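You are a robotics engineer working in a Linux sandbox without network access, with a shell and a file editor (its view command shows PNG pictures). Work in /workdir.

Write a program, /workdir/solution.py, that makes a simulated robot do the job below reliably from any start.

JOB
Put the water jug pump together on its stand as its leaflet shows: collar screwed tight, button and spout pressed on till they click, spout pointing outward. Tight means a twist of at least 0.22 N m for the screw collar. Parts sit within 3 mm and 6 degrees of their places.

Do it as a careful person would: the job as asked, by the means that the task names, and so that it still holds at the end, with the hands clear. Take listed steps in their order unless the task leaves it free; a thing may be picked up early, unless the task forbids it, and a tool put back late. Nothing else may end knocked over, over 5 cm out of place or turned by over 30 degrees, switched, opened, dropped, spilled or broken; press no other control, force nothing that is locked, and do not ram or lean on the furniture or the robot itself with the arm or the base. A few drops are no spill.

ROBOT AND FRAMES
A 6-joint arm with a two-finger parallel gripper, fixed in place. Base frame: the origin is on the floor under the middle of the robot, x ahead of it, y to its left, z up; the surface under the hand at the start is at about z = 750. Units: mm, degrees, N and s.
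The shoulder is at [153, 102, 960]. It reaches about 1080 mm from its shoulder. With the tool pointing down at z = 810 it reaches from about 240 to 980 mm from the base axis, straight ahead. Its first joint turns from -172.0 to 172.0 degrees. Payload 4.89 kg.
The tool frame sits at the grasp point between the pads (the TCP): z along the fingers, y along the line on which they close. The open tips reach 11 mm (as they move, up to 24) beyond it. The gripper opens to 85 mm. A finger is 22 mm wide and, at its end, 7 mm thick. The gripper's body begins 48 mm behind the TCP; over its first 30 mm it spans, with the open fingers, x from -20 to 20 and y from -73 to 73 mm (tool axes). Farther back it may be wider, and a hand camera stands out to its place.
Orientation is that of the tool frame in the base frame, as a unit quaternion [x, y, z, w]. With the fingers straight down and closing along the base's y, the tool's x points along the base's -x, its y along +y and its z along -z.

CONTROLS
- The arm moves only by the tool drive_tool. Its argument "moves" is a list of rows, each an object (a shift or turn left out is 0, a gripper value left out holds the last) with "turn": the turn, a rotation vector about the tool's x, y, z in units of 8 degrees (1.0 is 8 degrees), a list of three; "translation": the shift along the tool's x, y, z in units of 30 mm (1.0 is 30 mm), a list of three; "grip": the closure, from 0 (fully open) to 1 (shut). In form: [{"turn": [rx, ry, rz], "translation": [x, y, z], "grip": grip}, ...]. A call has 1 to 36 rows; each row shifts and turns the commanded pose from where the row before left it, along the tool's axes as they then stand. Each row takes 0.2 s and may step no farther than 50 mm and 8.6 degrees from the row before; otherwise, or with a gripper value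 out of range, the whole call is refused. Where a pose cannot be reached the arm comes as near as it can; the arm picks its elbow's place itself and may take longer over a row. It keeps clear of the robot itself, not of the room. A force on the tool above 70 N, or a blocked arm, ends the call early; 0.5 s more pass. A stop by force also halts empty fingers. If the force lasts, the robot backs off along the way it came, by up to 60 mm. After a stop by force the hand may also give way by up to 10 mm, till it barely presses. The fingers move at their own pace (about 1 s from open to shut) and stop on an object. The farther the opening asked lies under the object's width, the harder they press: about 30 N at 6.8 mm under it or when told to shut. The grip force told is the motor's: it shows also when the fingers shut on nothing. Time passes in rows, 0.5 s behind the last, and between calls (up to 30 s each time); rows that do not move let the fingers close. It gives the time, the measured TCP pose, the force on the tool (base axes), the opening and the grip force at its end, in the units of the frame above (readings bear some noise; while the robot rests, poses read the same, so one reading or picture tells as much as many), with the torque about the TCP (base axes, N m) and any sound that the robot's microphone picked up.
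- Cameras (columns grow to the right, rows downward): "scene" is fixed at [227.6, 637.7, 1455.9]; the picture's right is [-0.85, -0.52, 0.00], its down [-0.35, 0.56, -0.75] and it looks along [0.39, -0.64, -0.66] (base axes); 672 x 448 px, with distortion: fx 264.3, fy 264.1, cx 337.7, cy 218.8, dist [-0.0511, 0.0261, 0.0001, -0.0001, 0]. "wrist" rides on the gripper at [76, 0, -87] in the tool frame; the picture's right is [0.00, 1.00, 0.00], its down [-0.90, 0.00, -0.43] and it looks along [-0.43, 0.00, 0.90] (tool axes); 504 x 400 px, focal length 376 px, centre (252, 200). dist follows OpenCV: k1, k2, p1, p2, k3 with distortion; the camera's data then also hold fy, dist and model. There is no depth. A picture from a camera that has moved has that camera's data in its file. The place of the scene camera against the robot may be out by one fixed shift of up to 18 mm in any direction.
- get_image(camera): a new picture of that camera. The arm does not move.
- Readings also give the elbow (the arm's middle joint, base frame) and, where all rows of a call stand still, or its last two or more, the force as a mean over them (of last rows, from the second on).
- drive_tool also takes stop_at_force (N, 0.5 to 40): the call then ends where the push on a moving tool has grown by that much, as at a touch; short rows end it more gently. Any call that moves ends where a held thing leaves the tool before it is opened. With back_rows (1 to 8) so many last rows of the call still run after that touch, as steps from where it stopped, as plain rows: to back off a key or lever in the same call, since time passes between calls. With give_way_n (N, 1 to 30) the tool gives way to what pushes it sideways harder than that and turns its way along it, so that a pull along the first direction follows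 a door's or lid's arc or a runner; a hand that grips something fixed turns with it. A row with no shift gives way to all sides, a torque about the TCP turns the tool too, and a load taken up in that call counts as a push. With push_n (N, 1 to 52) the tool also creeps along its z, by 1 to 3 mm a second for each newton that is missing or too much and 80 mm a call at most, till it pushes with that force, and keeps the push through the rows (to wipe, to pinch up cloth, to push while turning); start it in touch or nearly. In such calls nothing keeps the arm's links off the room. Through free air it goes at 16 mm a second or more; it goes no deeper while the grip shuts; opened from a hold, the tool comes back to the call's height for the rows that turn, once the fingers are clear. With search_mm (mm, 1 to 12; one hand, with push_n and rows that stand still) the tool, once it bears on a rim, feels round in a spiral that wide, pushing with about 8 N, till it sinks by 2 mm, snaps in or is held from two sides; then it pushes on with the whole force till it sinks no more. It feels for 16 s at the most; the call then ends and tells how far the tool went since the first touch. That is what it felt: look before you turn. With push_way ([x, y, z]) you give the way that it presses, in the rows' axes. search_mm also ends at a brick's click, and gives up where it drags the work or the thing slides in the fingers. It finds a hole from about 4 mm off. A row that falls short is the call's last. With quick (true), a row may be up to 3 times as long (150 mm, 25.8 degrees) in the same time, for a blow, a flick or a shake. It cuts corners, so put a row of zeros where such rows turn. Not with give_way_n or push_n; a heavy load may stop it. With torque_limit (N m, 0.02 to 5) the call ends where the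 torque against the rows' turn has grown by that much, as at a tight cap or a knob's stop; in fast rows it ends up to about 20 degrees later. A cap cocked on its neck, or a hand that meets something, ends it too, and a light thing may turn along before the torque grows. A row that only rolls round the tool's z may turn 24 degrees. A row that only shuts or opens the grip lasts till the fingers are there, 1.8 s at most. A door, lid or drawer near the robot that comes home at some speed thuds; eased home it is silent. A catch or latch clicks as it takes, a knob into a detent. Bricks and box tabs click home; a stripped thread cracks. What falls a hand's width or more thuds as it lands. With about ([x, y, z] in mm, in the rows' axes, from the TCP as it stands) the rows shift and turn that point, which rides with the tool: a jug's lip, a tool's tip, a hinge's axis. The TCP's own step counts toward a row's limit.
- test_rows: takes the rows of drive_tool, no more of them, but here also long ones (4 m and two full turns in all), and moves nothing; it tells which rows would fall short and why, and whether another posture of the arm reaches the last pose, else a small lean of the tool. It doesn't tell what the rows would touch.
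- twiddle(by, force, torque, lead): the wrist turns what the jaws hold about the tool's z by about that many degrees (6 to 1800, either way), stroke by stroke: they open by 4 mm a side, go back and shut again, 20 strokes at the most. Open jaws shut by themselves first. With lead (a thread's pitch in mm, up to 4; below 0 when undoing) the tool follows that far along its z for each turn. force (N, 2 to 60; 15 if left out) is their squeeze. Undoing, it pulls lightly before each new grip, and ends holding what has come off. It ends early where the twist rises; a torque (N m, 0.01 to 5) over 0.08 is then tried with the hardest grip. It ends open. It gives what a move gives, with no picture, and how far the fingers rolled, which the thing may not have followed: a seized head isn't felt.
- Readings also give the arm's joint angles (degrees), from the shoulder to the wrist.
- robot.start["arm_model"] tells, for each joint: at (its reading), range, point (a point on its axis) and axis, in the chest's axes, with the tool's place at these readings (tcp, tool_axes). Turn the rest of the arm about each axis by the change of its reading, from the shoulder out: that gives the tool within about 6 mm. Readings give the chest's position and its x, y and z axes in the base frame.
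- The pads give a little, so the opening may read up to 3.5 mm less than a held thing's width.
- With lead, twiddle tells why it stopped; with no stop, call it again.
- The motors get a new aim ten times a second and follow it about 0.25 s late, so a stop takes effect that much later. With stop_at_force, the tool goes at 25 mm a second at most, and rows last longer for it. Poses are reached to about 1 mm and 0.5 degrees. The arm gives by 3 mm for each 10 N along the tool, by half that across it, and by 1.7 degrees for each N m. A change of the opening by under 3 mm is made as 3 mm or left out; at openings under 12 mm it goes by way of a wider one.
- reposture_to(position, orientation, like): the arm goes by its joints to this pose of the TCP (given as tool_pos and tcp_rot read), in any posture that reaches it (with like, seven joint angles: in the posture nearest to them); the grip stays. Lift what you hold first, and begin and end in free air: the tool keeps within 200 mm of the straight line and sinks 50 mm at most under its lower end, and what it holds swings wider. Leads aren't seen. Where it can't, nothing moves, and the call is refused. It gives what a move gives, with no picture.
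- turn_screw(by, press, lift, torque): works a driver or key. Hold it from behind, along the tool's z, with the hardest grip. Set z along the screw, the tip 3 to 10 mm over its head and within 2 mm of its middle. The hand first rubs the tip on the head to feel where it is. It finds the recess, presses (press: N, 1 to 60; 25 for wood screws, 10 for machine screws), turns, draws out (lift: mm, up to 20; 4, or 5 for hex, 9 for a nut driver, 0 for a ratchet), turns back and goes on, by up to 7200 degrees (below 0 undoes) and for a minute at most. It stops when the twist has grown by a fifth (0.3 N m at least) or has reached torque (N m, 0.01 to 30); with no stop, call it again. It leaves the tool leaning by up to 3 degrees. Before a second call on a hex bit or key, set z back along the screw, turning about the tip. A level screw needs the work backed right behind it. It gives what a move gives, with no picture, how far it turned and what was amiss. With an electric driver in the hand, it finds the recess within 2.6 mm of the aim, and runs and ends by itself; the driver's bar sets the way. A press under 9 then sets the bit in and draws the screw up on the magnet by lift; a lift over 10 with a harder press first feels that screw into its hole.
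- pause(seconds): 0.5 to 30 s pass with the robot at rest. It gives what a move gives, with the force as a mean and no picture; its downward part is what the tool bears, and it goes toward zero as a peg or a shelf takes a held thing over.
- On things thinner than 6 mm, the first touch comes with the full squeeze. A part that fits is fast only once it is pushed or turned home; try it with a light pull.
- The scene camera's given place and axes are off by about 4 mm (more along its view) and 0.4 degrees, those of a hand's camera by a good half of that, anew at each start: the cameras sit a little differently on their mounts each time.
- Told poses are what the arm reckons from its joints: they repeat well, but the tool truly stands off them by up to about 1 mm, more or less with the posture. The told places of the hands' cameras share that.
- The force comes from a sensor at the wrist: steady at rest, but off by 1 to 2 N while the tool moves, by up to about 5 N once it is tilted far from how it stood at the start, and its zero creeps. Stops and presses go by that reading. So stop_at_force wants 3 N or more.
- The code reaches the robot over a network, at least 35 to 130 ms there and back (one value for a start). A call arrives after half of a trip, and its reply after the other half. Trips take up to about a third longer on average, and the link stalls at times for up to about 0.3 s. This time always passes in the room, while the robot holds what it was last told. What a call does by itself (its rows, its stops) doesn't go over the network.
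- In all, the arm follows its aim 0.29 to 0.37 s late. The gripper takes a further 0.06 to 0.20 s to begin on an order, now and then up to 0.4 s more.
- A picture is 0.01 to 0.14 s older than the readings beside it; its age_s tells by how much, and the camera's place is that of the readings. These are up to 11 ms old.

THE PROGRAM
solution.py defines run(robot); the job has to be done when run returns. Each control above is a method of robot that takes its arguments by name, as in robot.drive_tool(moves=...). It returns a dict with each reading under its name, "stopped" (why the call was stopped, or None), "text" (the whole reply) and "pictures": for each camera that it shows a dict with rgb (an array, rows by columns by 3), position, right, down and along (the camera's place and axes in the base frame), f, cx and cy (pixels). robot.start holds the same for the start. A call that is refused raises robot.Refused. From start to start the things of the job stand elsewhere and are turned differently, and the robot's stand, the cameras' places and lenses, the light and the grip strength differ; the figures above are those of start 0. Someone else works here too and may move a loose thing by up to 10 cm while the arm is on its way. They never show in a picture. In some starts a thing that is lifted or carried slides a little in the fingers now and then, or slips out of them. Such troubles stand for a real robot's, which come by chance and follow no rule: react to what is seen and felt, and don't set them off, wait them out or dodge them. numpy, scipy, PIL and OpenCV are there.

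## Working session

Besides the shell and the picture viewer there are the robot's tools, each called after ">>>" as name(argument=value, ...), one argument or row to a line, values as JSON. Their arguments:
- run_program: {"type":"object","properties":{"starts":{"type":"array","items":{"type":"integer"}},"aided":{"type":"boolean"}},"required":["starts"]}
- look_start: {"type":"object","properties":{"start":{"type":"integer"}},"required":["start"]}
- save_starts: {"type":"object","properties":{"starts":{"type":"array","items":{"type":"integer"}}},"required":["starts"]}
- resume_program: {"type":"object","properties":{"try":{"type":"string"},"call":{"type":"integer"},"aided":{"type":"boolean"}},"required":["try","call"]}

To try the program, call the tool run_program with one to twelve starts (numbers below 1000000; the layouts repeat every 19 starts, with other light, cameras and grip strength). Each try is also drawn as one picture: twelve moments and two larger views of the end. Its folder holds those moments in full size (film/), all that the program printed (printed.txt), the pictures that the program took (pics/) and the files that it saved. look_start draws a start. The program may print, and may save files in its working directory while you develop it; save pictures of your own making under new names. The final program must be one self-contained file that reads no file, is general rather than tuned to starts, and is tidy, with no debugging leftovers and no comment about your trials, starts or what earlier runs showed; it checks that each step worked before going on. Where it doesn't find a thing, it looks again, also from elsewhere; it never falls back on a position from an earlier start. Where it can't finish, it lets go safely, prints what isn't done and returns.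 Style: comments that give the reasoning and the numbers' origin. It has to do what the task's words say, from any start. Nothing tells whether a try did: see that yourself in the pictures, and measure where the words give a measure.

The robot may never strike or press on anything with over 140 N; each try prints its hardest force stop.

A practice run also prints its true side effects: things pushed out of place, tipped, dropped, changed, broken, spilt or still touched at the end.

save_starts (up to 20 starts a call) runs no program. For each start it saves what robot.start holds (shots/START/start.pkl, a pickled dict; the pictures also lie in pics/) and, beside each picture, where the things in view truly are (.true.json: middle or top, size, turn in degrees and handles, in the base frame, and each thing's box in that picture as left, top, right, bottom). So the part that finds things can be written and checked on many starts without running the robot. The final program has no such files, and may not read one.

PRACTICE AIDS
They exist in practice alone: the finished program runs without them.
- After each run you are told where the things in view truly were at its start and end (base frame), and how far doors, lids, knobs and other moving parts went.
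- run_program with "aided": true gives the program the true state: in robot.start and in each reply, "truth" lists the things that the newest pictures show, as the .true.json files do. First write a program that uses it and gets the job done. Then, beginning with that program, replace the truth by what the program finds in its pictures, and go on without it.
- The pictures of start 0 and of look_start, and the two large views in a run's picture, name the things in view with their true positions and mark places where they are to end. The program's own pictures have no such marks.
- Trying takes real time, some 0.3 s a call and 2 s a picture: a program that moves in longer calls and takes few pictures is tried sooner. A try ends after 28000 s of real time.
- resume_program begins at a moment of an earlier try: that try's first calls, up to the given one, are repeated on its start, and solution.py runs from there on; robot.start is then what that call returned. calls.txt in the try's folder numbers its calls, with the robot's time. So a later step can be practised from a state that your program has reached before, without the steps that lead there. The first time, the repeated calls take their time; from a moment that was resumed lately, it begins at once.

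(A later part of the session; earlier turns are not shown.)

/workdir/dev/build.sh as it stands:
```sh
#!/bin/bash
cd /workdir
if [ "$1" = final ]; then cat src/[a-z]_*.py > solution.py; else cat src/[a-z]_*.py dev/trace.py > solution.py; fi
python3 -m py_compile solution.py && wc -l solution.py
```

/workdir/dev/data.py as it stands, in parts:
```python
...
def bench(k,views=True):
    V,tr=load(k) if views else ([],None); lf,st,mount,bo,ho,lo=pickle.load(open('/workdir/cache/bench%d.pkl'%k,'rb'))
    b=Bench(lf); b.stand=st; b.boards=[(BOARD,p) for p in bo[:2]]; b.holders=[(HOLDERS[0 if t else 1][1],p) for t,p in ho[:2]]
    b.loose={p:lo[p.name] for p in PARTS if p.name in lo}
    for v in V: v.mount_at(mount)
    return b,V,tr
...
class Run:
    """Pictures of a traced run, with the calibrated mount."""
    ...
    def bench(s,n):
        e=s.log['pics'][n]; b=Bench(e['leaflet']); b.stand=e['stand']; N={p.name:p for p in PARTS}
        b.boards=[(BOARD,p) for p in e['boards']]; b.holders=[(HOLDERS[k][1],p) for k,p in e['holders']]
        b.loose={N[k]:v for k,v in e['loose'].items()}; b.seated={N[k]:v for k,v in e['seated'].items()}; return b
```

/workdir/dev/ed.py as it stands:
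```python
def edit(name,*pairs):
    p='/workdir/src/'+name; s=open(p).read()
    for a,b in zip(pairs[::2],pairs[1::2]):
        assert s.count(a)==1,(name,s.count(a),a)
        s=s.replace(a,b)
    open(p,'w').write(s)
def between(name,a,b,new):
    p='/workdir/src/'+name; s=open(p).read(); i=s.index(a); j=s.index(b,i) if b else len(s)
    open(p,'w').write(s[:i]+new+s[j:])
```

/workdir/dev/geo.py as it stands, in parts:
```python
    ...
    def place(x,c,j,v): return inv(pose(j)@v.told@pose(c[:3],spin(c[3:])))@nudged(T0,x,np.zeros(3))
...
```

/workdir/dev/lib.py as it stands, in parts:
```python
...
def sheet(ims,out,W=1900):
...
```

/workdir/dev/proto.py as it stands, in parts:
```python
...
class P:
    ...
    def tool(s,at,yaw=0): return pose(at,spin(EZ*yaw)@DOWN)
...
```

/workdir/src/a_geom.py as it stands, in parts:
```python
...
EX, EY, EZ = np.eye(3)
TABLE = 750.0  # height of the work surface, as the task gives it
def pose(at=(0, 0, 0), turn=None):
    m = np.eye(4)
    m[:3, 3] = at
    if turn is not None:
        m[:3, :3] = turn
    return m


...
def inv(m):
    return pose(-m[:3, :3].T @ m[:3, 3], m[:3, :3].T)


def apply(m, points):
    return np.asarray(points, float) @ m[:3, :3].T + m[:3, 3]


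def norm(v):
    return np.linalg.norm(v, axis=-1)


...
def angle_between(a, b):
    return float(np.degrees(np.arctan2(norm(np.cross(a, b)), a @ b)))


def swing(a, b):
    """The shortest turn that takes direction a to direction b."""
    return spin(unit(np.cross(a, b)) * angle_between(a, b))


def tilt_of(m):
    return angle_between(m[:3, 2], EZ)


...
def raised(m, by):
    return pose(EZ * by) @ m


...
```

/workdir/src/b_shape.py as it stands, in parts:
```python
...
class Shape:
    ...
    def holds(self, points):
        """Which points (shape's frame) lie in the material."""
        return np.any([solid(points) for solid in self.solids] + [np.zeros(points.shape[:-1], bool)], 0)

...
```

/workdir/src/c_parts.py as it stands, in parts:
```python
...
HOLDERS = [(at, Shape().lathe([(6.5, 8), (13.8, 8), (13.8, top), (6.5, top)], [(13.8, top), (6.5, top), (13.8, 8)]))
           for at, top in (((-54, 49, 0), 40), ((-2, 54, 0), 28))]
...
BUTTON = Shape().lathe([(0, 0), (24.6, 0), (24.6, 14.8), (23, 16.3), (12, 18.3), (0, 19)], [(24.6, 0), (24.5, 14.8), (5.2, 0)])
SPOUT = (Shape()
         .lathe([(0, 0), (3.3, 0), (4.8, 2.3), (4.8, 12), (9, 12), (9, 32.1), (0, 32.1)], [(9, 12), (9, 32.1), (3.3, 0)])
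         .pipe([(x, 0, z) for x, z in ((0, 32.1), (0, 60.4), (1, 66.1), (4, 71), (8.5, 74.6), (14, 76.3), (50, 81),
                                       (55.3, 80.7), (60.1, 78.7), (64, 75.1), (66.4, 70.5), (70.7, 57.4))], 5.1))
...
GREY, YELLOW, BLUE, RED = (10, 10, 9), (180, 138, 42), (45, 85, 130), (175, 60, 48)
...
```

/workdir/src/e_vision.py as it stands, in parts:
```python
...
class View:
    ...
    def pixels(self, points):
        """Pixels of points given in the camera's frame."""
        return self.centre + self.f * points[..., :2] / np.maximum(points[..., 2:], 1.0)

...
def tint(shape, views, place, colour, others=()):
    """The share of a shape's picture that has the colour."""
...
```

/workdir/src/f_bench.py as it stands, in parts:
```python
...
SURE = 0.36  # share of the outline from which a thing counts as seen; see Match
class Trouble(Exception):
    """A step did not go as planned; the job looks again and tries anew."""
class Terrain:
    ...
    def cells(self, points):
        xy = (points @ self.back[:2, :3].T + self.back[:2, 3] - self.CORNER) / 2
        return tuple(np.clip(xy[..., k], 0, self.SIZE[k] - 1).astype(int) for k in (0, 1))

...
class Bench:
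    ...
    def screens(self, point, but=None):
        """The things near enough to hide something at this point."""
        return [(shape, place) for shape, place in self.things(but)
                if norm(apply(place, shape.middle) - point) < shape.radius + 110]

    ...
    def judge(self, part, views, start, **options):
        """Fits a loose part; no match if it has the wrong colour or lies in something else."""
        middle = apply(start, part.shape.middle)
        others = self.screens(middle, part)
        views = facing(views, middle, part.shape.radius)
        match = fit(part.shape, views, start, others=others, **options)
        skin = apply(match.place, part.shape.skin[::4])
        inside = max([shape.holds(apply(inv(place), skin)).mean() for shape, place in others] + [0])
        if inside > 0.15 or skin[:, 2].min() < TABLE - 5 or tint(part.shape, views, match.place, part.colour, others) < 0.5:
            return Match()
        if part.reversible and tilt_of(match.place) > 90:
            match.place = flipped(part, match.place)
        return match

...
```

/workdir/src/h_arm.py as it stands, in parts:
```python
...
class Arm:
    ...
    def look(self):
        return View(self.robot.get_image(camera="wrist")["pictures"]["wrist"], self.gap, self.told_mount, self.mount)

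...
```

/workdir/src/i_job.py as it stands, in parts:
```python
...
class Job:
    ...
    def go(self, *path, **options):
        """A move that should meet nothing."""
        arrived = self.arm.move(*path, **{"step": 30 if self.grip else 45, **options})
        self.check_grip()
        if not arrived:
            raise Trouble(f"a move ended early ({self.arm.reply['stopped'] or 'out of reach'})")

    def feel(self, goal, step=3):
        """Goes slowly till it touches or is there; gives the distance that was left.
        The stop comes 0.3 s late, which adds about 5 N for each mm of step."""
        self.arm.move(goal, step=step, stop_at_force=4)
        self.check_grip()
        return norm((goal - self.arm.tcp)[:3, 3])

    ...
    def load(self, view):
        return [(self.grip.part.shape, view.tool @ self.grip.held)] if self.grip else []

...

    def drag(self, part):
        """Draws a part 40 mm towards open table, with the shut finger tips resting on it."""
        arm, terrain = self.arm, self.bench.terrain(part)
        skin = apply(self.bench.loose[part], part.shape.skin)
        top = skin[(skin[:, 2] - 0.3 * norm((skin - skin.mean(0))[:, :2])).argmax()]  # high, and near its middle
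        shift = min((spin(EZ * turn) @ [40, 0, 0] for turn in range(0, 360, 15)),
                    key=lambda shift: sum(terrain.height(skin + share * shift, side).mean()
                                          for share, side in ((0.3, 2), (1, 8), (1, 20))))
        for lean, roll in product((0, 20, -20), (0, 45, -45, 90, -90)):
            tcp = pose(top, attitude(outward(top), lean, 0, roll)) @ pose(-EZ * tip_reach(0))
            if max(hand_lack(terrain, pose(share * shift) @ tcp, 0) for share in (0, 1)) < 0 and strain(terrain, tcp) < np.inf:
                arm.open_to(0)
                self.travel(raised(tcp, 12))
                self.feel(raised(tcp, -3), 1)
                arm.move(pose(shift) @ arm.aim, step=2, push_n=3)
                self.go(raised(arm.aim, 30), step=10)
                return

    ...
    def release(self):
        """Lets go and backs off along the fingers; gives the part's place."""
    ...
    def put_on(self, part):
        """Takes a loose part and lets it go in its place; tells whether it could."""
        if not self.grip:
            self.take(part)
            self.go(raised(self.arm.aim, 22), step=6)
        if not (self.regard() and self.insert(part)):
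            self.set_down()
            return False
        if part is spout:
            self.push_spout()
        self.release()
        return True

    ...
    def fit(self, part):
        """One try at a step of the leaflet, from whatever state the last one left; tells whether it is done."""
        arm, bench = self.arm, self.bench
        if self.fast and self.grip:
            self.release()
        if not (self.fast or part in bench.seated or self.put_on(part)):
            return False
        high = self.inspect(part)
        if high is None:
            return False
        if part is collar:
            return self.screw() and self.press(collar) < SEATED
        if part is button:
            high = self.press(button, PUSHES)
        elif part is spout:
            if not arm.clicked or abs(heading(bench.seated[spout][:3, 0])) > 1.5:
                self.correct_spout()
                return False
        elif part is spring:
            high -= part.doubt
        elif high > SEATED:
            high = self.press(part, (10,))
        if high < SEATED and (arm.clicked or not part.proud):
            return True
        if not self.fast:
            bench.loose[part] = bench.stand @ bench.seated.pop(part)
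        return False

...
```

View /workdir/runs/033_start77/film.png

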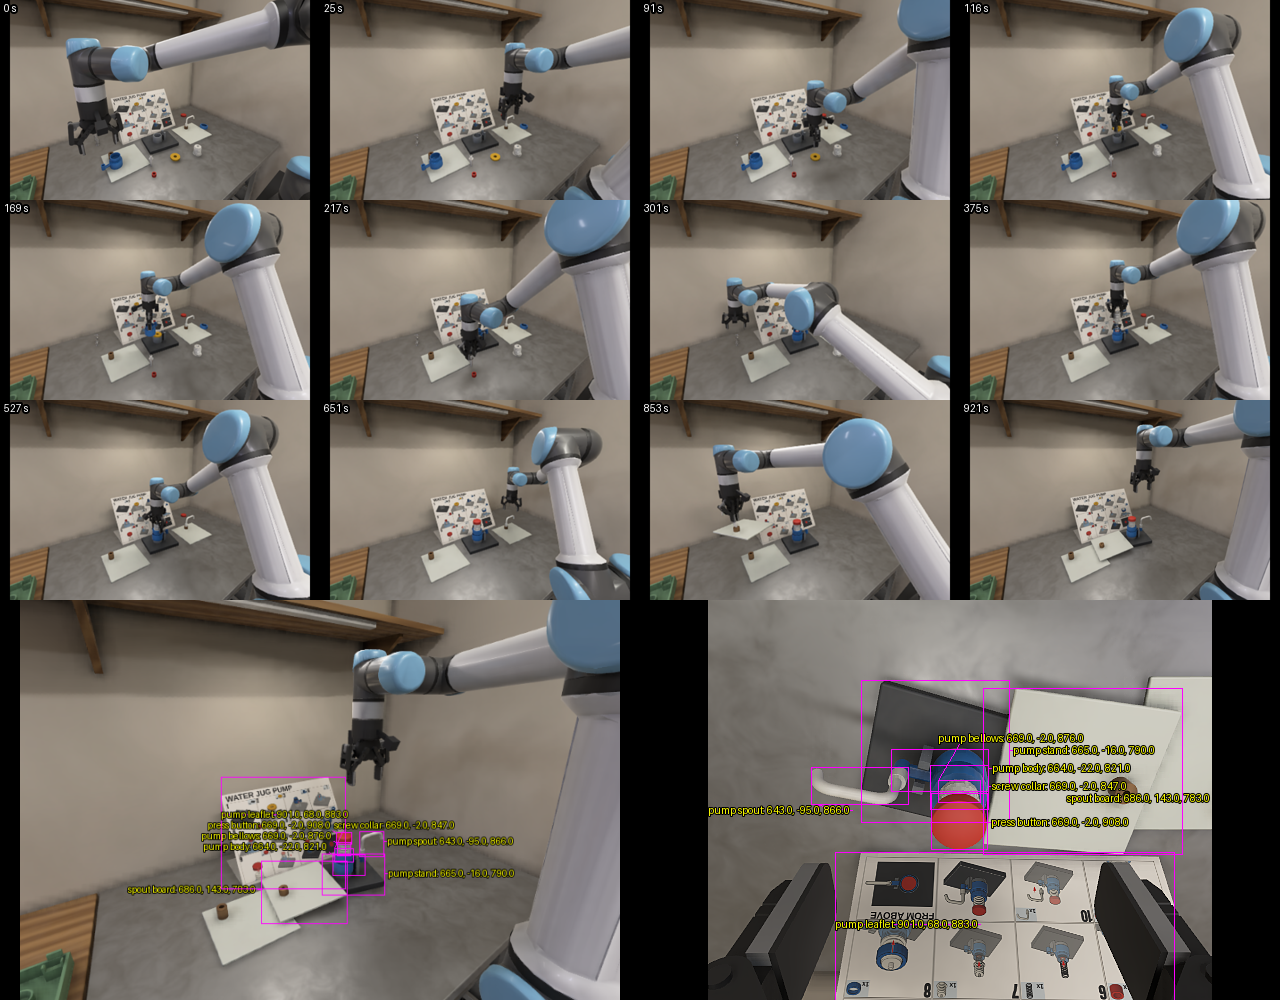

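```bash
cd /workdir && grep -A70 "> fit pump spout" runs/033_start77/trace.txt | cut -c1-190 | head -80; grep -n "gone" runs/033_start77/trace.txt | head; sed -n 395,420p runs/033_start77/calls.txt | cut -c1-200
```

```text
 366  85   60 > fit pump spout
 372  87   62   locate pump spout [ 713.3 -171.8  766.4] t2.5 y-93 ERR [-0.3  0.3 -0.2] tilt 3/2
 379  88   63   take pump spout gap 10.4 force 34 slant 0 pose [-27.  -2.   3.  66.]
 381  89   63   in_fingers [-0.  -0.1 -1.8] [-0.1  0.   0.1] 0.86 ERR [-0.8 -0.2  0.3] tilt 3/2
 385  90   64   in_fingers [0.  0.1 2.8] [ 0.1  0.  -0.1] 0.71 ERR [-0.2  0.8 -0.6] tilt 0/3
 385  90   64   ! follow_stand  Trouble('the stand is not in sight')
 388  91   64   ! follow_stand  Trouble('the stand is not in sight')
 409 101   65   survey  10
 409 101   70   ! line_up pump spout True Trouble('the stand is not in sight')
 409 101   70   ! insert pump spout Trouble('the stand is not in sight')
 409 101   70 ! fit pump spout Trouble('the stand is not in sight')
 409 101   70 > fit pump spout
 410 102   70   in_fingers [ 0.  -0.   0.7] [-0.1  0.   0. ] 0.73 ERR [ 0.2 -0.2 -0.4] tilt 0/3
 413 103   70   in_fingers [0.  0.1 0. ] [ 0.1  0.  -0.1] 0.69 ERR [-0.5  0.4 -0.8] tilt 0/3
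 413 103   71   ! follow_stand  Trouble('the stand is not in sight')
 416 104   71   ! follow_stand  Trouble('the stand is not in sight')
 437 114   72   survey  10
 437 114   77   ! line_up pump spout True Trouble('the stand is not in sight')
 437 114   77   ! insert pump spout Trouble('the stand is not in sight')
 437 114   77 ! fit pump spout Trouble('the stand is not in sight')
 437 114   77 > fit pump spout
 438 115   77   in_fingers [0. 0. 0.] [-0.  0. -0.] 0.71 ERR [-0.5  0.  -0.7] tilt 0/4
 441 116   77   in_fingers [0. 0. 0.] [ 0.   0.  -0.1] 0.69 ERR [-0.6  0.1 -0.5] tilt 0/4
 441 116   78   ! follow_stand  Trouble('the stand is not in sight')
 444 117   78   ! follow_stand  Trouble('the stand is not in sight')
 466 127   79   survey  10
 466 127   84   ! line_up pump spout True Trouble('the stand is not in sight')
 466 127   84   ! insert pump spout Trouble('the stand is not in sight')
 466 127   84 ! fit pump spout Trouble('the stand is not in sight')
 466 127   84 > fit pump spout
 467 128   84   in_fingers [0. 0. 0.] [-0.  0. -0.] 0.69 ERR [-0.4 -0.2 -0.9] tilt 0/4
 470 129   84   in_fingers [ 0.  0. -0.] [-0.  0. -0.] 0.66 ERR [-0.7  0.6 -0.8] tilt 0/3
 470 129   84   ! follow_stand  Trouble('the stand is not in sight')
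 473 130   85   ! follow_stand  Trouble('the stand is not in sight')
 495 140   86   survey  10
 495 140   91   ! line_up pump spout True Trouble('the stand is not in sight')
 495 140   91   ! insert pump spout Trouble('the stand is not in sight')
 495 140   91 ! fit pump spout Trouble('the stand is not in sight')
 495 140   91 > fit pump spout
 496 141   91   in_fingers [0.  0.  0.1] [-0.  0. -0.] 0.72 ERR [-0.6 -0.3 -0.9] tilt 0/3
 499 142   91   in_fingers [0.  0.  0.9] [-0.1  0.   0. ] 0.52 ERR [-0.4  0.3 -0.7] tilt 0/5
 499 142   91   follow_stand  gone 126.1
 499 142   91   line_up pump spout True False
 503 143   92   in_fingers [ 0.  -0.1  0.3] [0. 0. 0.] 0.62 ERR [-0.4 -0.2 -0.7] tilt 0/5
 503 143   92   follow_stand  gone 29.5
 503 143   92   line_up pump spout True False
 507 144   92   in_fingers [ 0.  -0.  -0.1] [0. 0. 0.] 0.63 ERR [ 0.5  0.6 -1.5] tilt 0/5
 509 145   92   in_fingers [ 0.   0.1 -0.5] [-0.1  0.  -0. ] 0.51 ERR [ 0.6  0.4 -1.1] tilt 0/5
 511 145   92   drive 4 False tcp [652.7 -63.8 889.4] F [0.6, -0.8, 1.0] T [0.09, 0.06, 0.03] gap 10.4/34.1 stopped in row 14: the force on the tool changed by as much  []
 513 145   92   drive 4 False tcp [653.9 -62.7 889.6] F [0.4, -0.8, 1.1] T [0.06, 0.07, 0.02] gap 10.4/33.9 stopped in row 7: the force on the tool changed by as much a []
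 515 145   92   drive 4 False tcp [651.9 -63.  889.8] F [0.6, -0.9, 1.0] T [0.09, 0.06, 0.02] gap 10.4/34.0 stopped in row 7: the force on the tool changed by as much a []
 517 145   92   drive 4 False tcp [653.3 -61.6 889.9] F [0.5, -1.1, 1.2] T [0.12, 0.04, 0.0] gap 10.4/34.0 stopped in row 7: the force on the tool changed by as much a []
 519 145   92   drive 4 False tcp [652.3 -63.5 887.3] F [0.2, -1.7, 0.3] T [0.13, 0.02, 0.01] gap 10.4/34.0 stopped in row 9: the force on the tool changed by as much a []
 519 145   92   insert pump spout True at [65.4  0.7 76.5] t0.1 y0
 520 145   92   drive 12 True tcp [652.  -65.3 878.1] F [-1.7, -7.1, 8.4] T [-0.09, 0.15, 0.01] gap 10.4/34.0  []
 521 145   92   drive 18 True tcp [652.2 -66.4 876.5] F [-5.2, -10.2, 17.3] T [0.13, 0.22, 0.06] gap 10.4/33.0  ['heard: snap']
 522 145   92   drive 1 True tcp [652.2 -65.2 877.5] F [-0.3, -6.7, 0.2] T [-0.34, 0.14, -0.03] gap 10.4/33.5  []
 530 147   94   inspect pump spout 0.2 [64.6  0.8 72.7] t0.0 y-0 ERR [ 0.   0.4 -0.3] tilt 0/0
 530 147   94 fit pump spout True
 532 147   94 end
145: 499 142   91   follow_stand  gone 126.1
148: 503 143   92   follow_stand  gone 29.5
395 692.6 s get_image
396 694.9 s drive_tool
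397 695.0 s get_image
398 697.4 s drive_tool
399 697.4 s get_image
400 700.0 s drive_tool
401 700.0 s get_image
402 702.4 s drive_tool
403 702.5 s get_image
404 704.6 s drive_tool
405 704.7 s get_image
406 707.0 s drive_tool
407 707.1 s get_image
408 709.5 s drive_tool
409 709.5 s get_image
410 714.1 s get_image
411 721.4 s drive_tool
412 722.3 s drive_tool
413 722.4 s get_image
414 723.9 s drive_tool
415 727.5 s drive_tool
416 727.5 s get_image
417 732.1 s drive_tool
418 733.1 s drive_tool
419 733.1 s get_image
420 735.5 s drive_tool
```

```bash
cd /workdir && cat > /tmp/v.py <<'E'
exec(open('/workdir/dev/data.py').read())
R=Run('033_start77')
ims=[R(n).rgb[::-1,::-1,::-1] for n in (86,87,88,89,90,91,142,143)]
sheet(ims,'pics/a.png',2100)
for n in (88,89,90,141,142,143,146):
    t=R.log['pics'][n]['truth']; print(n,{k:(v['centre'],v['tilt'],v.get('yaw')) for k,v in t.items() if 'spout' in k or 'stand' in k})
print(t['spout board'])
E
python3 /tmp/v.py
```

```text
88 {'pump stand': ([686.0, 79.0, 790.0], 0, -98.0), 'pump spout': ([712.0, -207.0, 808.0], 2, -93.0), 'spout board': ([659.0, -170.0, 764.0], 0, -93.0)}
89 {'pump stand': ([686.0, 79.0, 790.0], 0, -98.0), 'pump spout': ([713.0, -207.0, 831.0], 2, -92.0), 'spout board': ([660.0, -171.0, 784.0], 3, -92.0)}
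90 {'pump stand': ([686.0, 79.0, 790.0], 0, -98.0), 'pump spout': ([674.0, -4.0, 971.0], 3, -98.0), 'spout board': ([624.0, 36.0, 926.0], 5, -94.0)}
141 {'pump stand': ([686.0, 79.0, 790.0], 0, -98.0), 'pump spout': ([723.0, 438.0, 1012.0], 3, 35.0), 'spout board': ([723.0, 375.0, 952.0], 10, 35.0)}
142 {'pump stand': ([665.0, -16.0, 790.0], 0, -106.0), 'pump spout': ([675.0, -2.0, 974.0], 5, -98.0), 'spout board': ([686.0, 143.0, 783.0], 6, -9.0)}
143 {'pump stand': ([665.0, -16.0, 790.0], 0, -106.0), 'pump spout': ([636.0, -123.0, 974.0], 5, -106.0), 'spout board': ([686.0, 143.0, 783.0], 6, -9.0)}
146 {'pump stand': ([665.0, -16.0, 790.0], 0, -106.0), 'pump spout': ([643.0, -95.0, 866.0], 0, -106.0), 'spout board': ([686.0, 143.0, 783.0], 6, -9.0)}
{'name': 'spout board', 'centre': [686.0, 143.0, 783.0], 'size': [200.0, 200.0, 28.0], 'yaw': -9.0, 'tilt': 6, 'foot_top_z': [758.0, 808.0]}
```

View /workdir/pics/a.png

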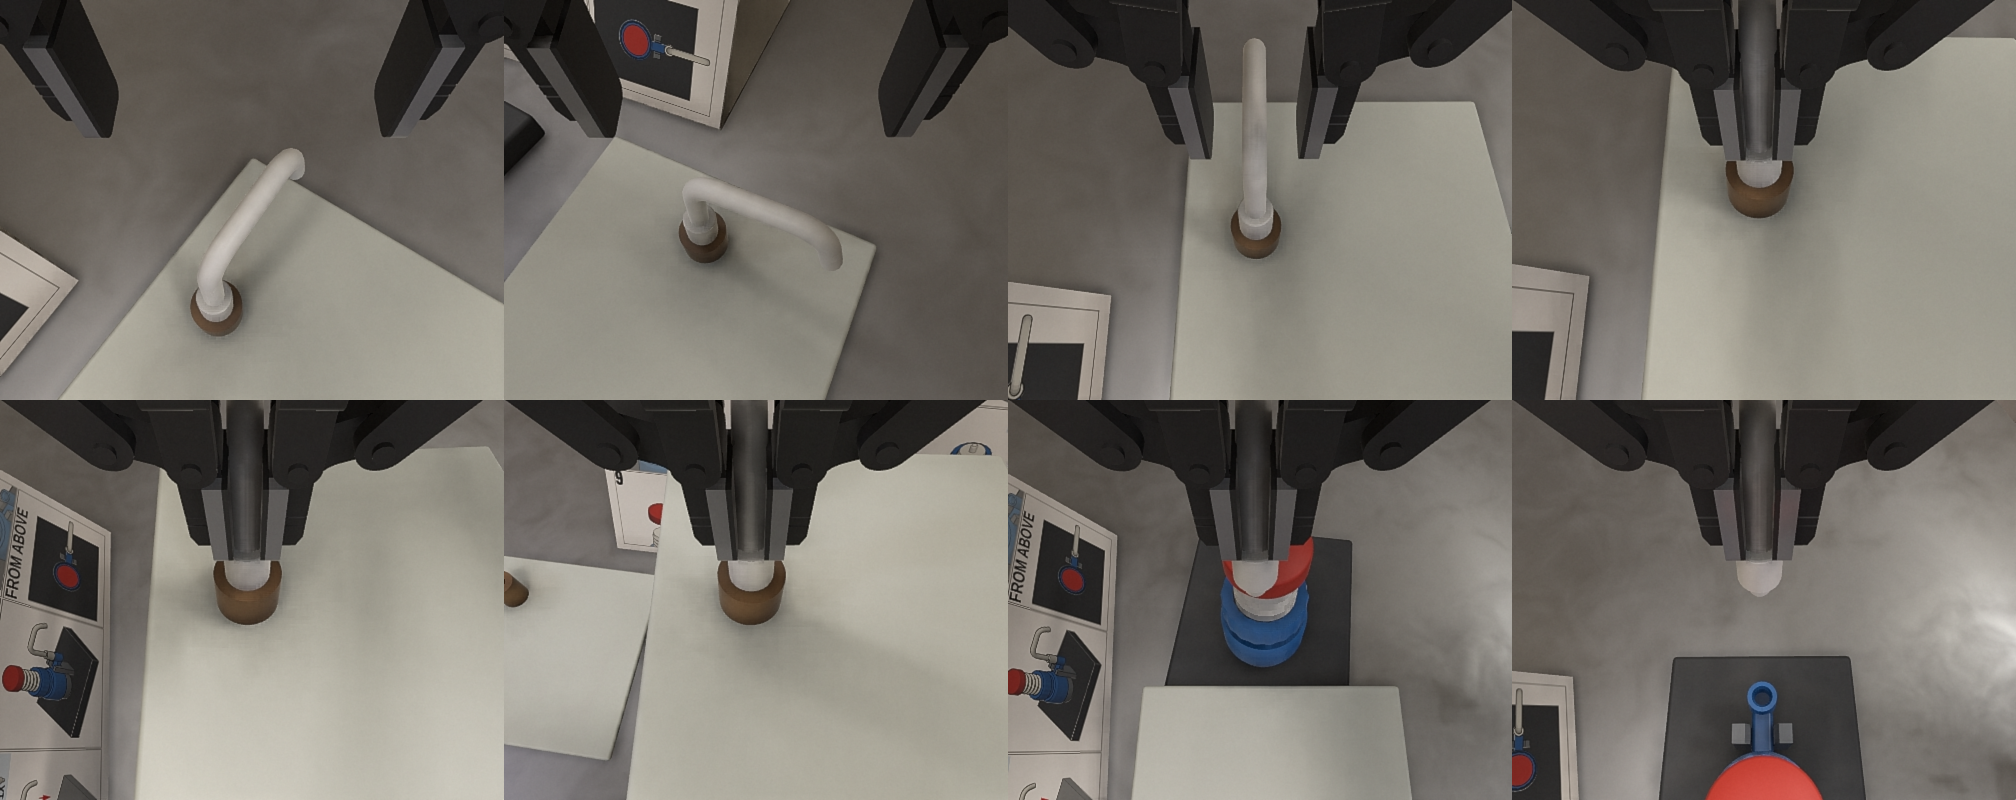

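```bash
cd /workdir && cat > /tmp/v.py <<'E'
import pickle,glob,numpy as np
for f in sorted(glob.glob('runs/03[0-9]*/log.pkl')):
    L=pickle.load(open(f,'rb')); out=[]
    for name in ('spout board','pump parts board'):
        last=None
        for n,e in L['pics'].items():
            t=e['truth'].get(name)
            if t:
                s=(t['centre'],t['tilt'],t['yaw'])
                if last and s!=last: out.append((n,name[:5],e['held'] and e['held'][0],list(np.subtract(s[0],last[0]).astype(int)),s[1],int(s[2]-last[2])))
                last=s
    print(f.split('/')[1],str(out[:4]).replace('np.int64',''))
E
python3 /tmp/v.py; grep -h "locate pump spout\|take pump spout" runs/033*/trace.txt | cut -c1-130; grep -A6 "take pump spout" runs/033_start8[0-3]/trace.txt | cut -c1-170 | head -30
```

```text
030_start57 []
030_start58 []
030_start59 []
030_start60 []
030_start61 []
030_start62 [(81, 'spout', 'pump spout', [(1), (0), (0)], 0, 0)]
032_start63 []
032_start64 [(99, 'spout', 'pump spout', [(1), (0), (0)], 0, 0)]
032_start65 []
032_start66 []
032_start67 []
032_start68 []
032_start69 []
032_start70 [(99, 'spout', 'pump spout', [(-1), (0), (0)], 0, 0)]
032_start71 []
032_start72 []
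032_start73 []
032_start75 []
033_start64 [(99, 'spout', 'pump spout', [(1), (1), (0)], 0, 0)]
033_start65 []
033_start72 []
033_start76 []
033_start77 [(89, 'spout', 'pump spout', [(1), (-1), (20)], 3, 1), (90, 'spout', 'pump spout', [(-36), (207), (142)], 5, -2), (91, 'spout', 'pump spout', [(29), (0), (61)], 5, 104), (92, 'spout', 'pump spout', [(-139), (354), (-23)], 4, 37)]
033_start78 []
033_start79 []
033_start80 []
033_start81 []
033_start82 [(88, 'spout', 'pump spout', [(1), (-1), (0)], 0, 0)]
033_start83 [(97, 'spout', 'pump spout', [(1), (1), (0)], 0, 0)]
033_start84 []
 392  97   75   locate pump spout [934.9 172.  765.9] t2.5 y-40 ERR [ 0.4  0.3 -0.7] tilt 3/2
 399  98   76   take pump spout gap 10.4 force 29 slant 10 pose [ 4.  6. -5. 44.]
 421 103   79   locate pump spout [575.3 209.6 761.7] t93.9 y-54 ERR [-0.7 -1.5 -0.7] tilt 94/95
 429 104   80   take pump spout gap 18.0 force 29 slant 90 pose [ 10.  -4.  -2. -27.]
 446 107   83   locate pump spout [536.8 242.8 761.6] t95.4 y-90 ERR [-0.4  0.7  0.5] tilt 95/95
 459 109   83   take pump spout gap 10.4 force 36 slant 45 pose [  8. -49.   6.   6.]
 480 116   87     locate pump spout [770.9 304.8 822.5] t0.3 y-39 ERR [-0.3  0.4 -1.5] tilt 0/0
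 487 117   87     take pump spout gap 10.4 force 30 slant 0 pose [13.  0. -0. 52.]
 441 104   65   locate pump spout [ 691.9 -279.6  766.2] t2.5 y-93 ERR [-0.7 -0.5 -0.3] tilt 3/2
 448 105   66   take pump spout gap 10.6 force 26 slant 0 pose [-36.  -1.   2.  57.]
 372  87   67   locate pump spout [ 684.3 -310.6  765.6] t2.3 y-85 ERR [-0.8 -0.2 -0.8] tilt 2/2
 379  88   69   take pump spout gap 10.4 force 27 slant 0 pose [-38.  -2.   2.  47.]
 372  87   62   locate pump spout [ 713.3 -171.8  766.4] t2.5 y-93 ERR [-0.3  0.3 -0.2] tilt 3/2
 379  88   63   take pump spout gap 10.4 force 34 slant 0 pose [-27.  -2.   3.  66.]
 401  92   60   locate pump spout [ 770.4 -414.5  765.9] t2.8 y-90 ERR [ 0.3 -0.6 -0.8] tilt 3/2
 408  93   61   take pump spout gap 10.5 force 23 slant 0 pose [-40.  -2.   2.  50.]
 409  94   68   locate pump spout [ 677.8 -175.6  765.1] t2.2 y-91 ERR [ 0.6  0.8 -1.2] tilt 2/2
 416  95   69   take pump spout gap 10.4 force 28 slant 0 pose [-29.  -1.   2.  63.]
 387  87   66   locate pump spout [ 736.5 -434.2  766.1] t1.8 y-88 ERR [ 0.   1.4 -0. ] tilt 2/2
 394  88   67   take pump spout gap 10.3 force 28 slant 0 pose [-43.  -1.   1.  45.]
 504 105   84   locate pump spout [ 738.3 -247.5  765.7] t2.5 y-94 ERR [ 0.5 -0.2 -0.8] tilt 2/2
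 511 106   85   take pump spout gap 10.5 force 26 slant 0 pose [-32.  -1.   2.  63.]
 377  86   65   locate pump spout [ 772.7 -181.3  766.3] t2.2 y-90 ERR [ 0.7  0.1 -0. ] tilt 2/2
 384  87   66   take pump spout gap 10.4 force 25 slant 0 pose [-26.  -1.   2.  64.]
 391  95   65   locate pump spout [934.5 171.4 766.7] t2.3 y-40 ERR [ 0.  -0.1  0.2] tilt 2/2
 398  96   67   take pump spout gap 10.5 force 37 slant 10 pose [ 4.  6. -5. 44.]
 366  87   62   locate pump spout [ 693.  -279.2  766.5] t2.2 y-92 ERR [0.4 0.2 0.1] tilt 2/2
 373  88   63   take pump spout gap 10.4 force 33 slant 0 pose [-36.  -1.   2.  56.]
 397  95   67     locate pump spout [627.9 -74.8 823. ] t0.5 y-97 ERR [0.8 0.8 0.2] tilt 1/0
 404  96   67     take pump spout gap 10.4 force 30 slant 0 pose [-21.  -0.  -0.  76.]
runs/033_start80/trace.txt: 394  88   67   take pump spout gap 10.3 force 28 slant 0 pose [-43.  -1.   1.  45.]
runs/033_start80/trace.txt- 396  89   67   in_fingers [-0.   0.4 -1. ] [ 0.  -0.  -0.3] 0.67 ERR [0.  1.7 1.1] tilt 1/2
runs/033_start80/trace.txt- 399  90   68   in_fingers [-0.   0.2 -0.8] [-0.1  0.  -0.1] 0.69 ERR [0.1 1.2 1.5] tilt 0/1
runs/033_start80/trace.txt- 401  91   68   in_fingers [-0.   0.  -0.3] [-0.1  0.  -0. ] 0.69 ERR [0.2 1.4 1.5] tilt 0/1
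runs/033_start80/trace.txt- 403  91   68   drive 4 False tcp [ 696.  -264.7  881.4] F [-0.8, -0.3, 1.5] T [0.08, -0.1, 0.01] gap 10.3/27.9 stopped in row 18: the force on
runs/033_start80/trace.txt- 403  91   68   insert pump spout True at [66.3  1.  75.4] t0.3 y0
runs/033_start80/trace.txt- 404  91   68   drive 12 True tcp [ 696.2 -265.2  879.6] F [-0.4, -1.6, 10.2] T [0.35, 0.0, 0.01] gap 10.3/28.1  []
--
runs/033_start81/trace.txt: 511 106   85   take pump spout gap 10.5 force 26 slant 0 pose [-32.  -1.   2.  63.]
runs/033_start81/trace.txt- 513 107   85   in_fingers [ 0.  -0.4 -0.3] [-0.1  0.   0.3] 0.78 ERR [-0.1  0.  -0.8] tilt 2/2
runs/033_start81/trace.txt- 516 108   85   in_fingers [ 0.  -0.1 -0.1] [0. 0. 0.] 0.85 ERR [-0.2 -0.2  0.2] tilt 0/1
runs/033_start81/trace.txt- 516 108   85   follow_stand  gone 1.2
runs/033_start81/trace.txt- 518 109   86   in_fingers [ 0.  -0.1  0.2] [0. 0. 0.] 0.85 ERR [-0.4 -0.  -0. ] tilt 0/1
runs/033_start81/trace.txt- 520 109   86   drive 4 False tcp [675.1  -5.6 881.4] F [-0.6, 1.2, 0.8] T [-0.11, -0.09, 0.02] gap 10.5/25.5 stopped in row 18: the force on t
runs/033_start81/trace.txt- 520 109   86   insert pump spout True at [65.8 -0.2 73.8] t0.2 y0
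--
runs/033_start82/trace.txt: 384  87   66   take pump spout gap 10.4 force 25 slant 0 pose [-26.  -1.   2.  64.]
runs/033_start82/trace.txt- 386  88   66   in_fingers [ 0.  -0.3 -0.5] [-0.  -0.   0.2] 0.89 ERR [ 0.1 -1.2 -0.7] tilt 2/1
runs/033_start82/trace.txt- 389  89   67   in_fingers [ 0.  -0.1 -0.2] [0. 0. 0.] 0.67 ERR [ 0.  -1.3 -0.9] tilt 0/1
runs/033_start82/trace.txt- 391  90   67   in_fingers [ 0.  -0.  -0.2] [-0. -0.  0.] 0.72 ERR [ 0.5 -0.6 -0.5] tilt 0/1
runs/033_start82/trace.txt- 393  90   67   drive 4 False tcp [731.9  21.  881.9] F [0.9, -0.6, 0.8] T [0.11, 0.13, 0.02] gap 10.4/24.8 stopped in row 17: the force on the
runs/033_start82/trace.txt- 393  90   67   insert pump spout True at [65.7  0.3 74.7] t0.3 y0
runs/033_start82/trace.txt- 394  90   67   drive 12 True tcp [731.6  19.9 879. ] F [-1.4, -3.7, 9.8] T [0.2, 0.13, 0.03] gap 10.4/25.4  []
--
runs/033_start83/trace.txt: 398  96   67   take pump spout gap 10.5 force 37 slant 10 pose [ 4.  6. -5. 44.]
runs/033_start83/trace.txt- 400  97   67   in_fingers [ 0.  -0.2 -0.3] [0.  0.  0.2] 0.70 ERR [ 0.2 -0.7 -0.3] tilt 2/2
runs/033_start83/trace.txt- 403  98   67   in_fingers [-0.   0.1 -0.5] [ 0.   0.  -0.2] 0.77 ERR [ 0.4  0.3 -0. ] tilt 0/0
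runs/033_start83/trace.txt- 403  98   67   follow_stand  gone 1.4
runs/033_start83/trace.txt- 405  99   67   in_fingers [ 0.  -0.   0.1] [-0.1  0.   0. ] 0.28 ERR [-0.2  0.2 -0. ] tilt 0/0
runs/033_start83/trace.txt- 407  99   68   drive 4 False tcp [769.8 305.4 882.4] F [0.3, 0.2, 1.8] T [0.05, 0.08, -0.04] gap 10.5/37.3 stopped in row 19: the force on the
```

```bash
cd /workdir && cat > /tmp/v.py <<'E'
exec(open('/workdir/dev/data.py').read())
R=Run('033_start72')
b=R.bench(99); P=b.loose[button]
ims=[]
for n in (79,80,97,98,99):
    v=R(n); ims.append(v.rgb[::-1,::-1,::-1])
    m=fit(BUTTON,[v],P); pts=apply(m.place,BUTTON.skin); px=v.image[v.cells(v.pixels(apply(inv(v.camera),pts)))]
    print(n,'%.2f'%m.share,'tint %.2f'%tint(BUTTON,[v],m.place,RED),np.median(px,0),'angle',angle_between(np.median(px,0)+4,np.array(RED)),'bg',np.median(v.image.reshape(-1,3),0),m.place[:3,3],b.judge(button,[v],P).share)
    skin=apply(m.place,BUTTON.skin[::4]); print([round(s.holds(apply(inv(p),skin)).mean(),2) for s,p in b.screens(P[:3,3],button)],[p[:3,3] for s,p in b.screens(P[:3,3],button)])
sheet(ims,'pics/a.png',1600)
print(b.loose.keys())
E
python3 /tmp/v.py
```

```text
79 0.92 tint 0.89 [143.46  52.63  44.05] angle 3.1077778770912783 bg [123.87 111.7  103.93] [ 621.7  -169.88  757.4 ] 0.0
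[np.float64(0.22), np.float64(0.0), np.float64(0.0)] [array([643.86, -99.64, 750.03]), array([698.65, -98.9 , 750.02]), array([698.25, -98.63, 767.93])]
80 0.94 tint 0.93 [172.57  58.47  47.29] angle 0.9391773672790715 bg [125.2  113.23 102.67] [ 621.76 -169.95  757.03] 0.0
[np.float64(0.3), np.float64(0.0), np.float64(0.0)] [array([643.86, -99.64, 750.03]), array([698.65, -98.9 , 750.02]), array([698.25, -98.63, 767.93])]
97 0.93 tint 0.92 [171.35  58.02  46.38] angle 0.81099009109571 bg [124.4  113.09 102.29] [ 621.64 -170.23  757.44] 0.0
[np.float64(0.26), np.float64(0.0), np.float64(0.0)] [array([643.86, -99.64, 750.03]), array([698.65, -98.9 , 750.02]), array([698.25, -98.63, 767.93])]
98 0.93 tint 0.89 [144.03  51.34  42.43] angle 2.3749533674069903 bg [118.51 106.6   98.24] [ 621.44 -169.96  757.29] 0.0
[np.float64(0.27), np.float64(0.0), np.float64(0.0)] [array([643.86, -99.64, 750.03]), array([698.65, -98.9 , 750.02]), array([698.25, -98.63, 767.93])]
99 0.92 tint 0.91 [130.35  43.66  34.73] angle 0.8787822222168451 bg [114.22 100.67  91.98] [ 621.6  -170.09  757.5 ] 0.0
[np.float64(0.25), np.float64(0.0), np.float64(0.0)] [array([643.86, -99.64, 750.03]), array([698.65, -98.9 , 750.02]), array([698.25, -98.63, 767.93])]
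dict_keys([<__main__.Part object at 0x7f455fc02c50>, <__main__.Part object at 0x7f455fc4c7c0>])
```

View /workdir/pics/a.png

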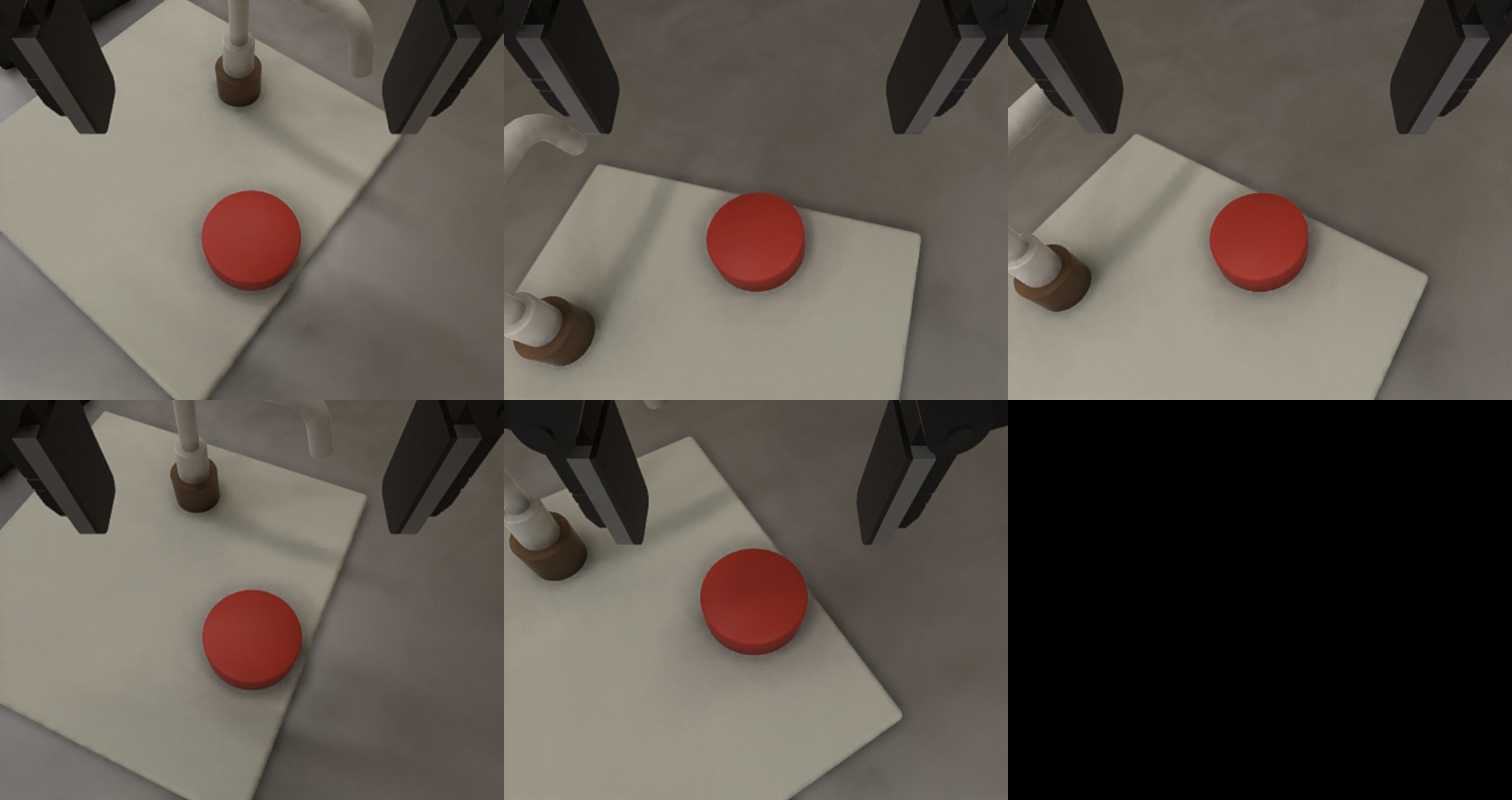

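```bash
cd /workdir && cat > /tmp/e.py <<'E'
exec(open('/workdir/dev/ed.py').read())
edit('f_bench.py','''        inside = max([shape.holds(apply(inv(place), skin)).mean() for shape, place in others] + [0])
''','''        # A flat foot may seem sunk into what it stands on, so the part counts as in something only if it is so 3 mm higher too.
        inside = max([min(shape.holds(apply(inv(place), skin + up * EZ)).mean() for up in (0, 3))
                      for shape, place in others] + [0])
''')
edit('i_job.py','''            self.go(raised(self.arm.aim, 22), step=6)
''','''            self.lift()
''','''    def drag(self, part):''','''    def lift(self):
        """Raises the part just taken. The spout leans by 2 degrees in its holder; drawn out so, it can wedge and
        take the light board along. So it is set upright first, and a look tells whether the holder has stayed."""
        arm, holder = self.arm, HOLDERS[1][1]
        place = arm.aim @ self.grip.held
        socketed = self.grip.part is spout and tilt_of(place) < 8
        if socketed:
            nipple = pose(apply(place, 6 * EZ))
            self.go(nipple @ pose(turn=swing(place[:3, 2], EZ)) @ inv(nipple) @ arm.aim)
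        start = arm.aim
        self.go(raised(start, 22), step=3 if socketed else 6)
        if socketed:
            view = arm.look()
            stayed, came = (fit(holder, [view], pose((*place[:2, 3], TABLE + up)), (1, 1, 2, 3, 3, 0.01),
                                reaches=(6, 4, 2, 2), others=self.load(view)) for up in (0, 21))
            if came.share > max(stayed.share, SURE):
                self.feel(start)
                self.release()
                raise Trouble("the spout stuck in its holder")

    def drag(self, part):''')
E
python3 /tmp/e.py; cat > /tmp/v.py <<'E'
exec(open('/workdir/dev/data.py').read())
for d in sorted(glob.glob('runs/033*')):
    R=Run(d.split('/')[1])
    ns=[n for n,e in R.log['pics'].items() if e['held'] and e['held'][0]=='pump spout']
    if not ns: continue
    n=ns[0]; view=R(n); held=R.log['pics'][n]['held'][1]; place=raised(view.tool@held,-22)
    r=[fit(HOLDERS[1][1],[view],pose((*place[:2,3],TABLE+up)),(1,1,2,3,3,0.01),reaches=(6,4,2,2),others=[(SPOUT,view.tool@held)]) for up in (0,21)]
    print(d,n,['%.2f/%d z%.1f'%(m.share,m.count,m.place[2,3]) for m in r])
for k in range(19):
    b,_,_=bench(k,False)
    print(k,[(p.name,round(norm(b.loose[p][:2,3]-h[:2,3]))) for p in b.loose for _,h in b.holders if norm(b.loose[p][:2,3]-h[:2,3])<25],end='; ')
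E
python3 /tmp/v.py
```

```text
runs/033_start64 99 ['0.71/75 z751.6', '0.37/65 z770.7']
runs/033_start65 106 ['0.72/71 z751.5', '0.43/52 z771.5']
runs/033_start76 89 ['0.72/71 z751.2', '0.45/51 z771.3']
runs/033_start77 89 ['0.37/71 z751.4', '0.84/53 z773.2']
runs/033_start78 94 ['0.73/71 z752.3', '0.45/51 z772.0']
runs/033_start79 96 ['0.75/71 z751.7', '0.44/52 z771.3']
runs/033_start80 89 ['0.73/71 z751.5', '0.48/53 z771.6']
runs/033_start81 107 ['0.72/71 z751.6', '0.45/52 z771.3']
runs/033_start82 88 ['0.70/71 z751.7', '0.47/52 z771.6']
runs/033_start83 97 ['0.71/75 z752.0', '0.36/60 z771.5']
runs/033_start84 89 ['0.75/71 z752.0', '0.45/52 z771.7']
0 [('pump spout', 0)]; 1 [('pump spout', 1)]; 2 [('pump spout', 0)]; 3 [('pump spout', 1)]; 4 [('pump spout', 0)]; 5 [('pump spout', 1)]; 6 [('pump spout', 1)]; 7 [('pump spout', 0)]; 8 [('pump spout', 1)]; 9 [('pump spout', 0)]; 10 [('pump spout', 0)]; 11 [('pump spout', 0)]; 12 [('pump spout', 0)]; 13 [('pump spout', 1)]; 14 [('pump spout', 1)]; 15 [('pump spout', 1)]; 16 [('pump spout', 0)]; 17 [('pump spout', 1)]; 18 [('pump spout', 1)]; 
```

```bash
cd /workdir && sed -i 's/abs(heading(bench.seated\[spout\]\[:3, 0\])) > 1.5/abs(heading(bench.seated[spout][:3, 0])) > 2.5/' src/i_job.py && dev/build.sh
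```

```text
1794 solution.py
```

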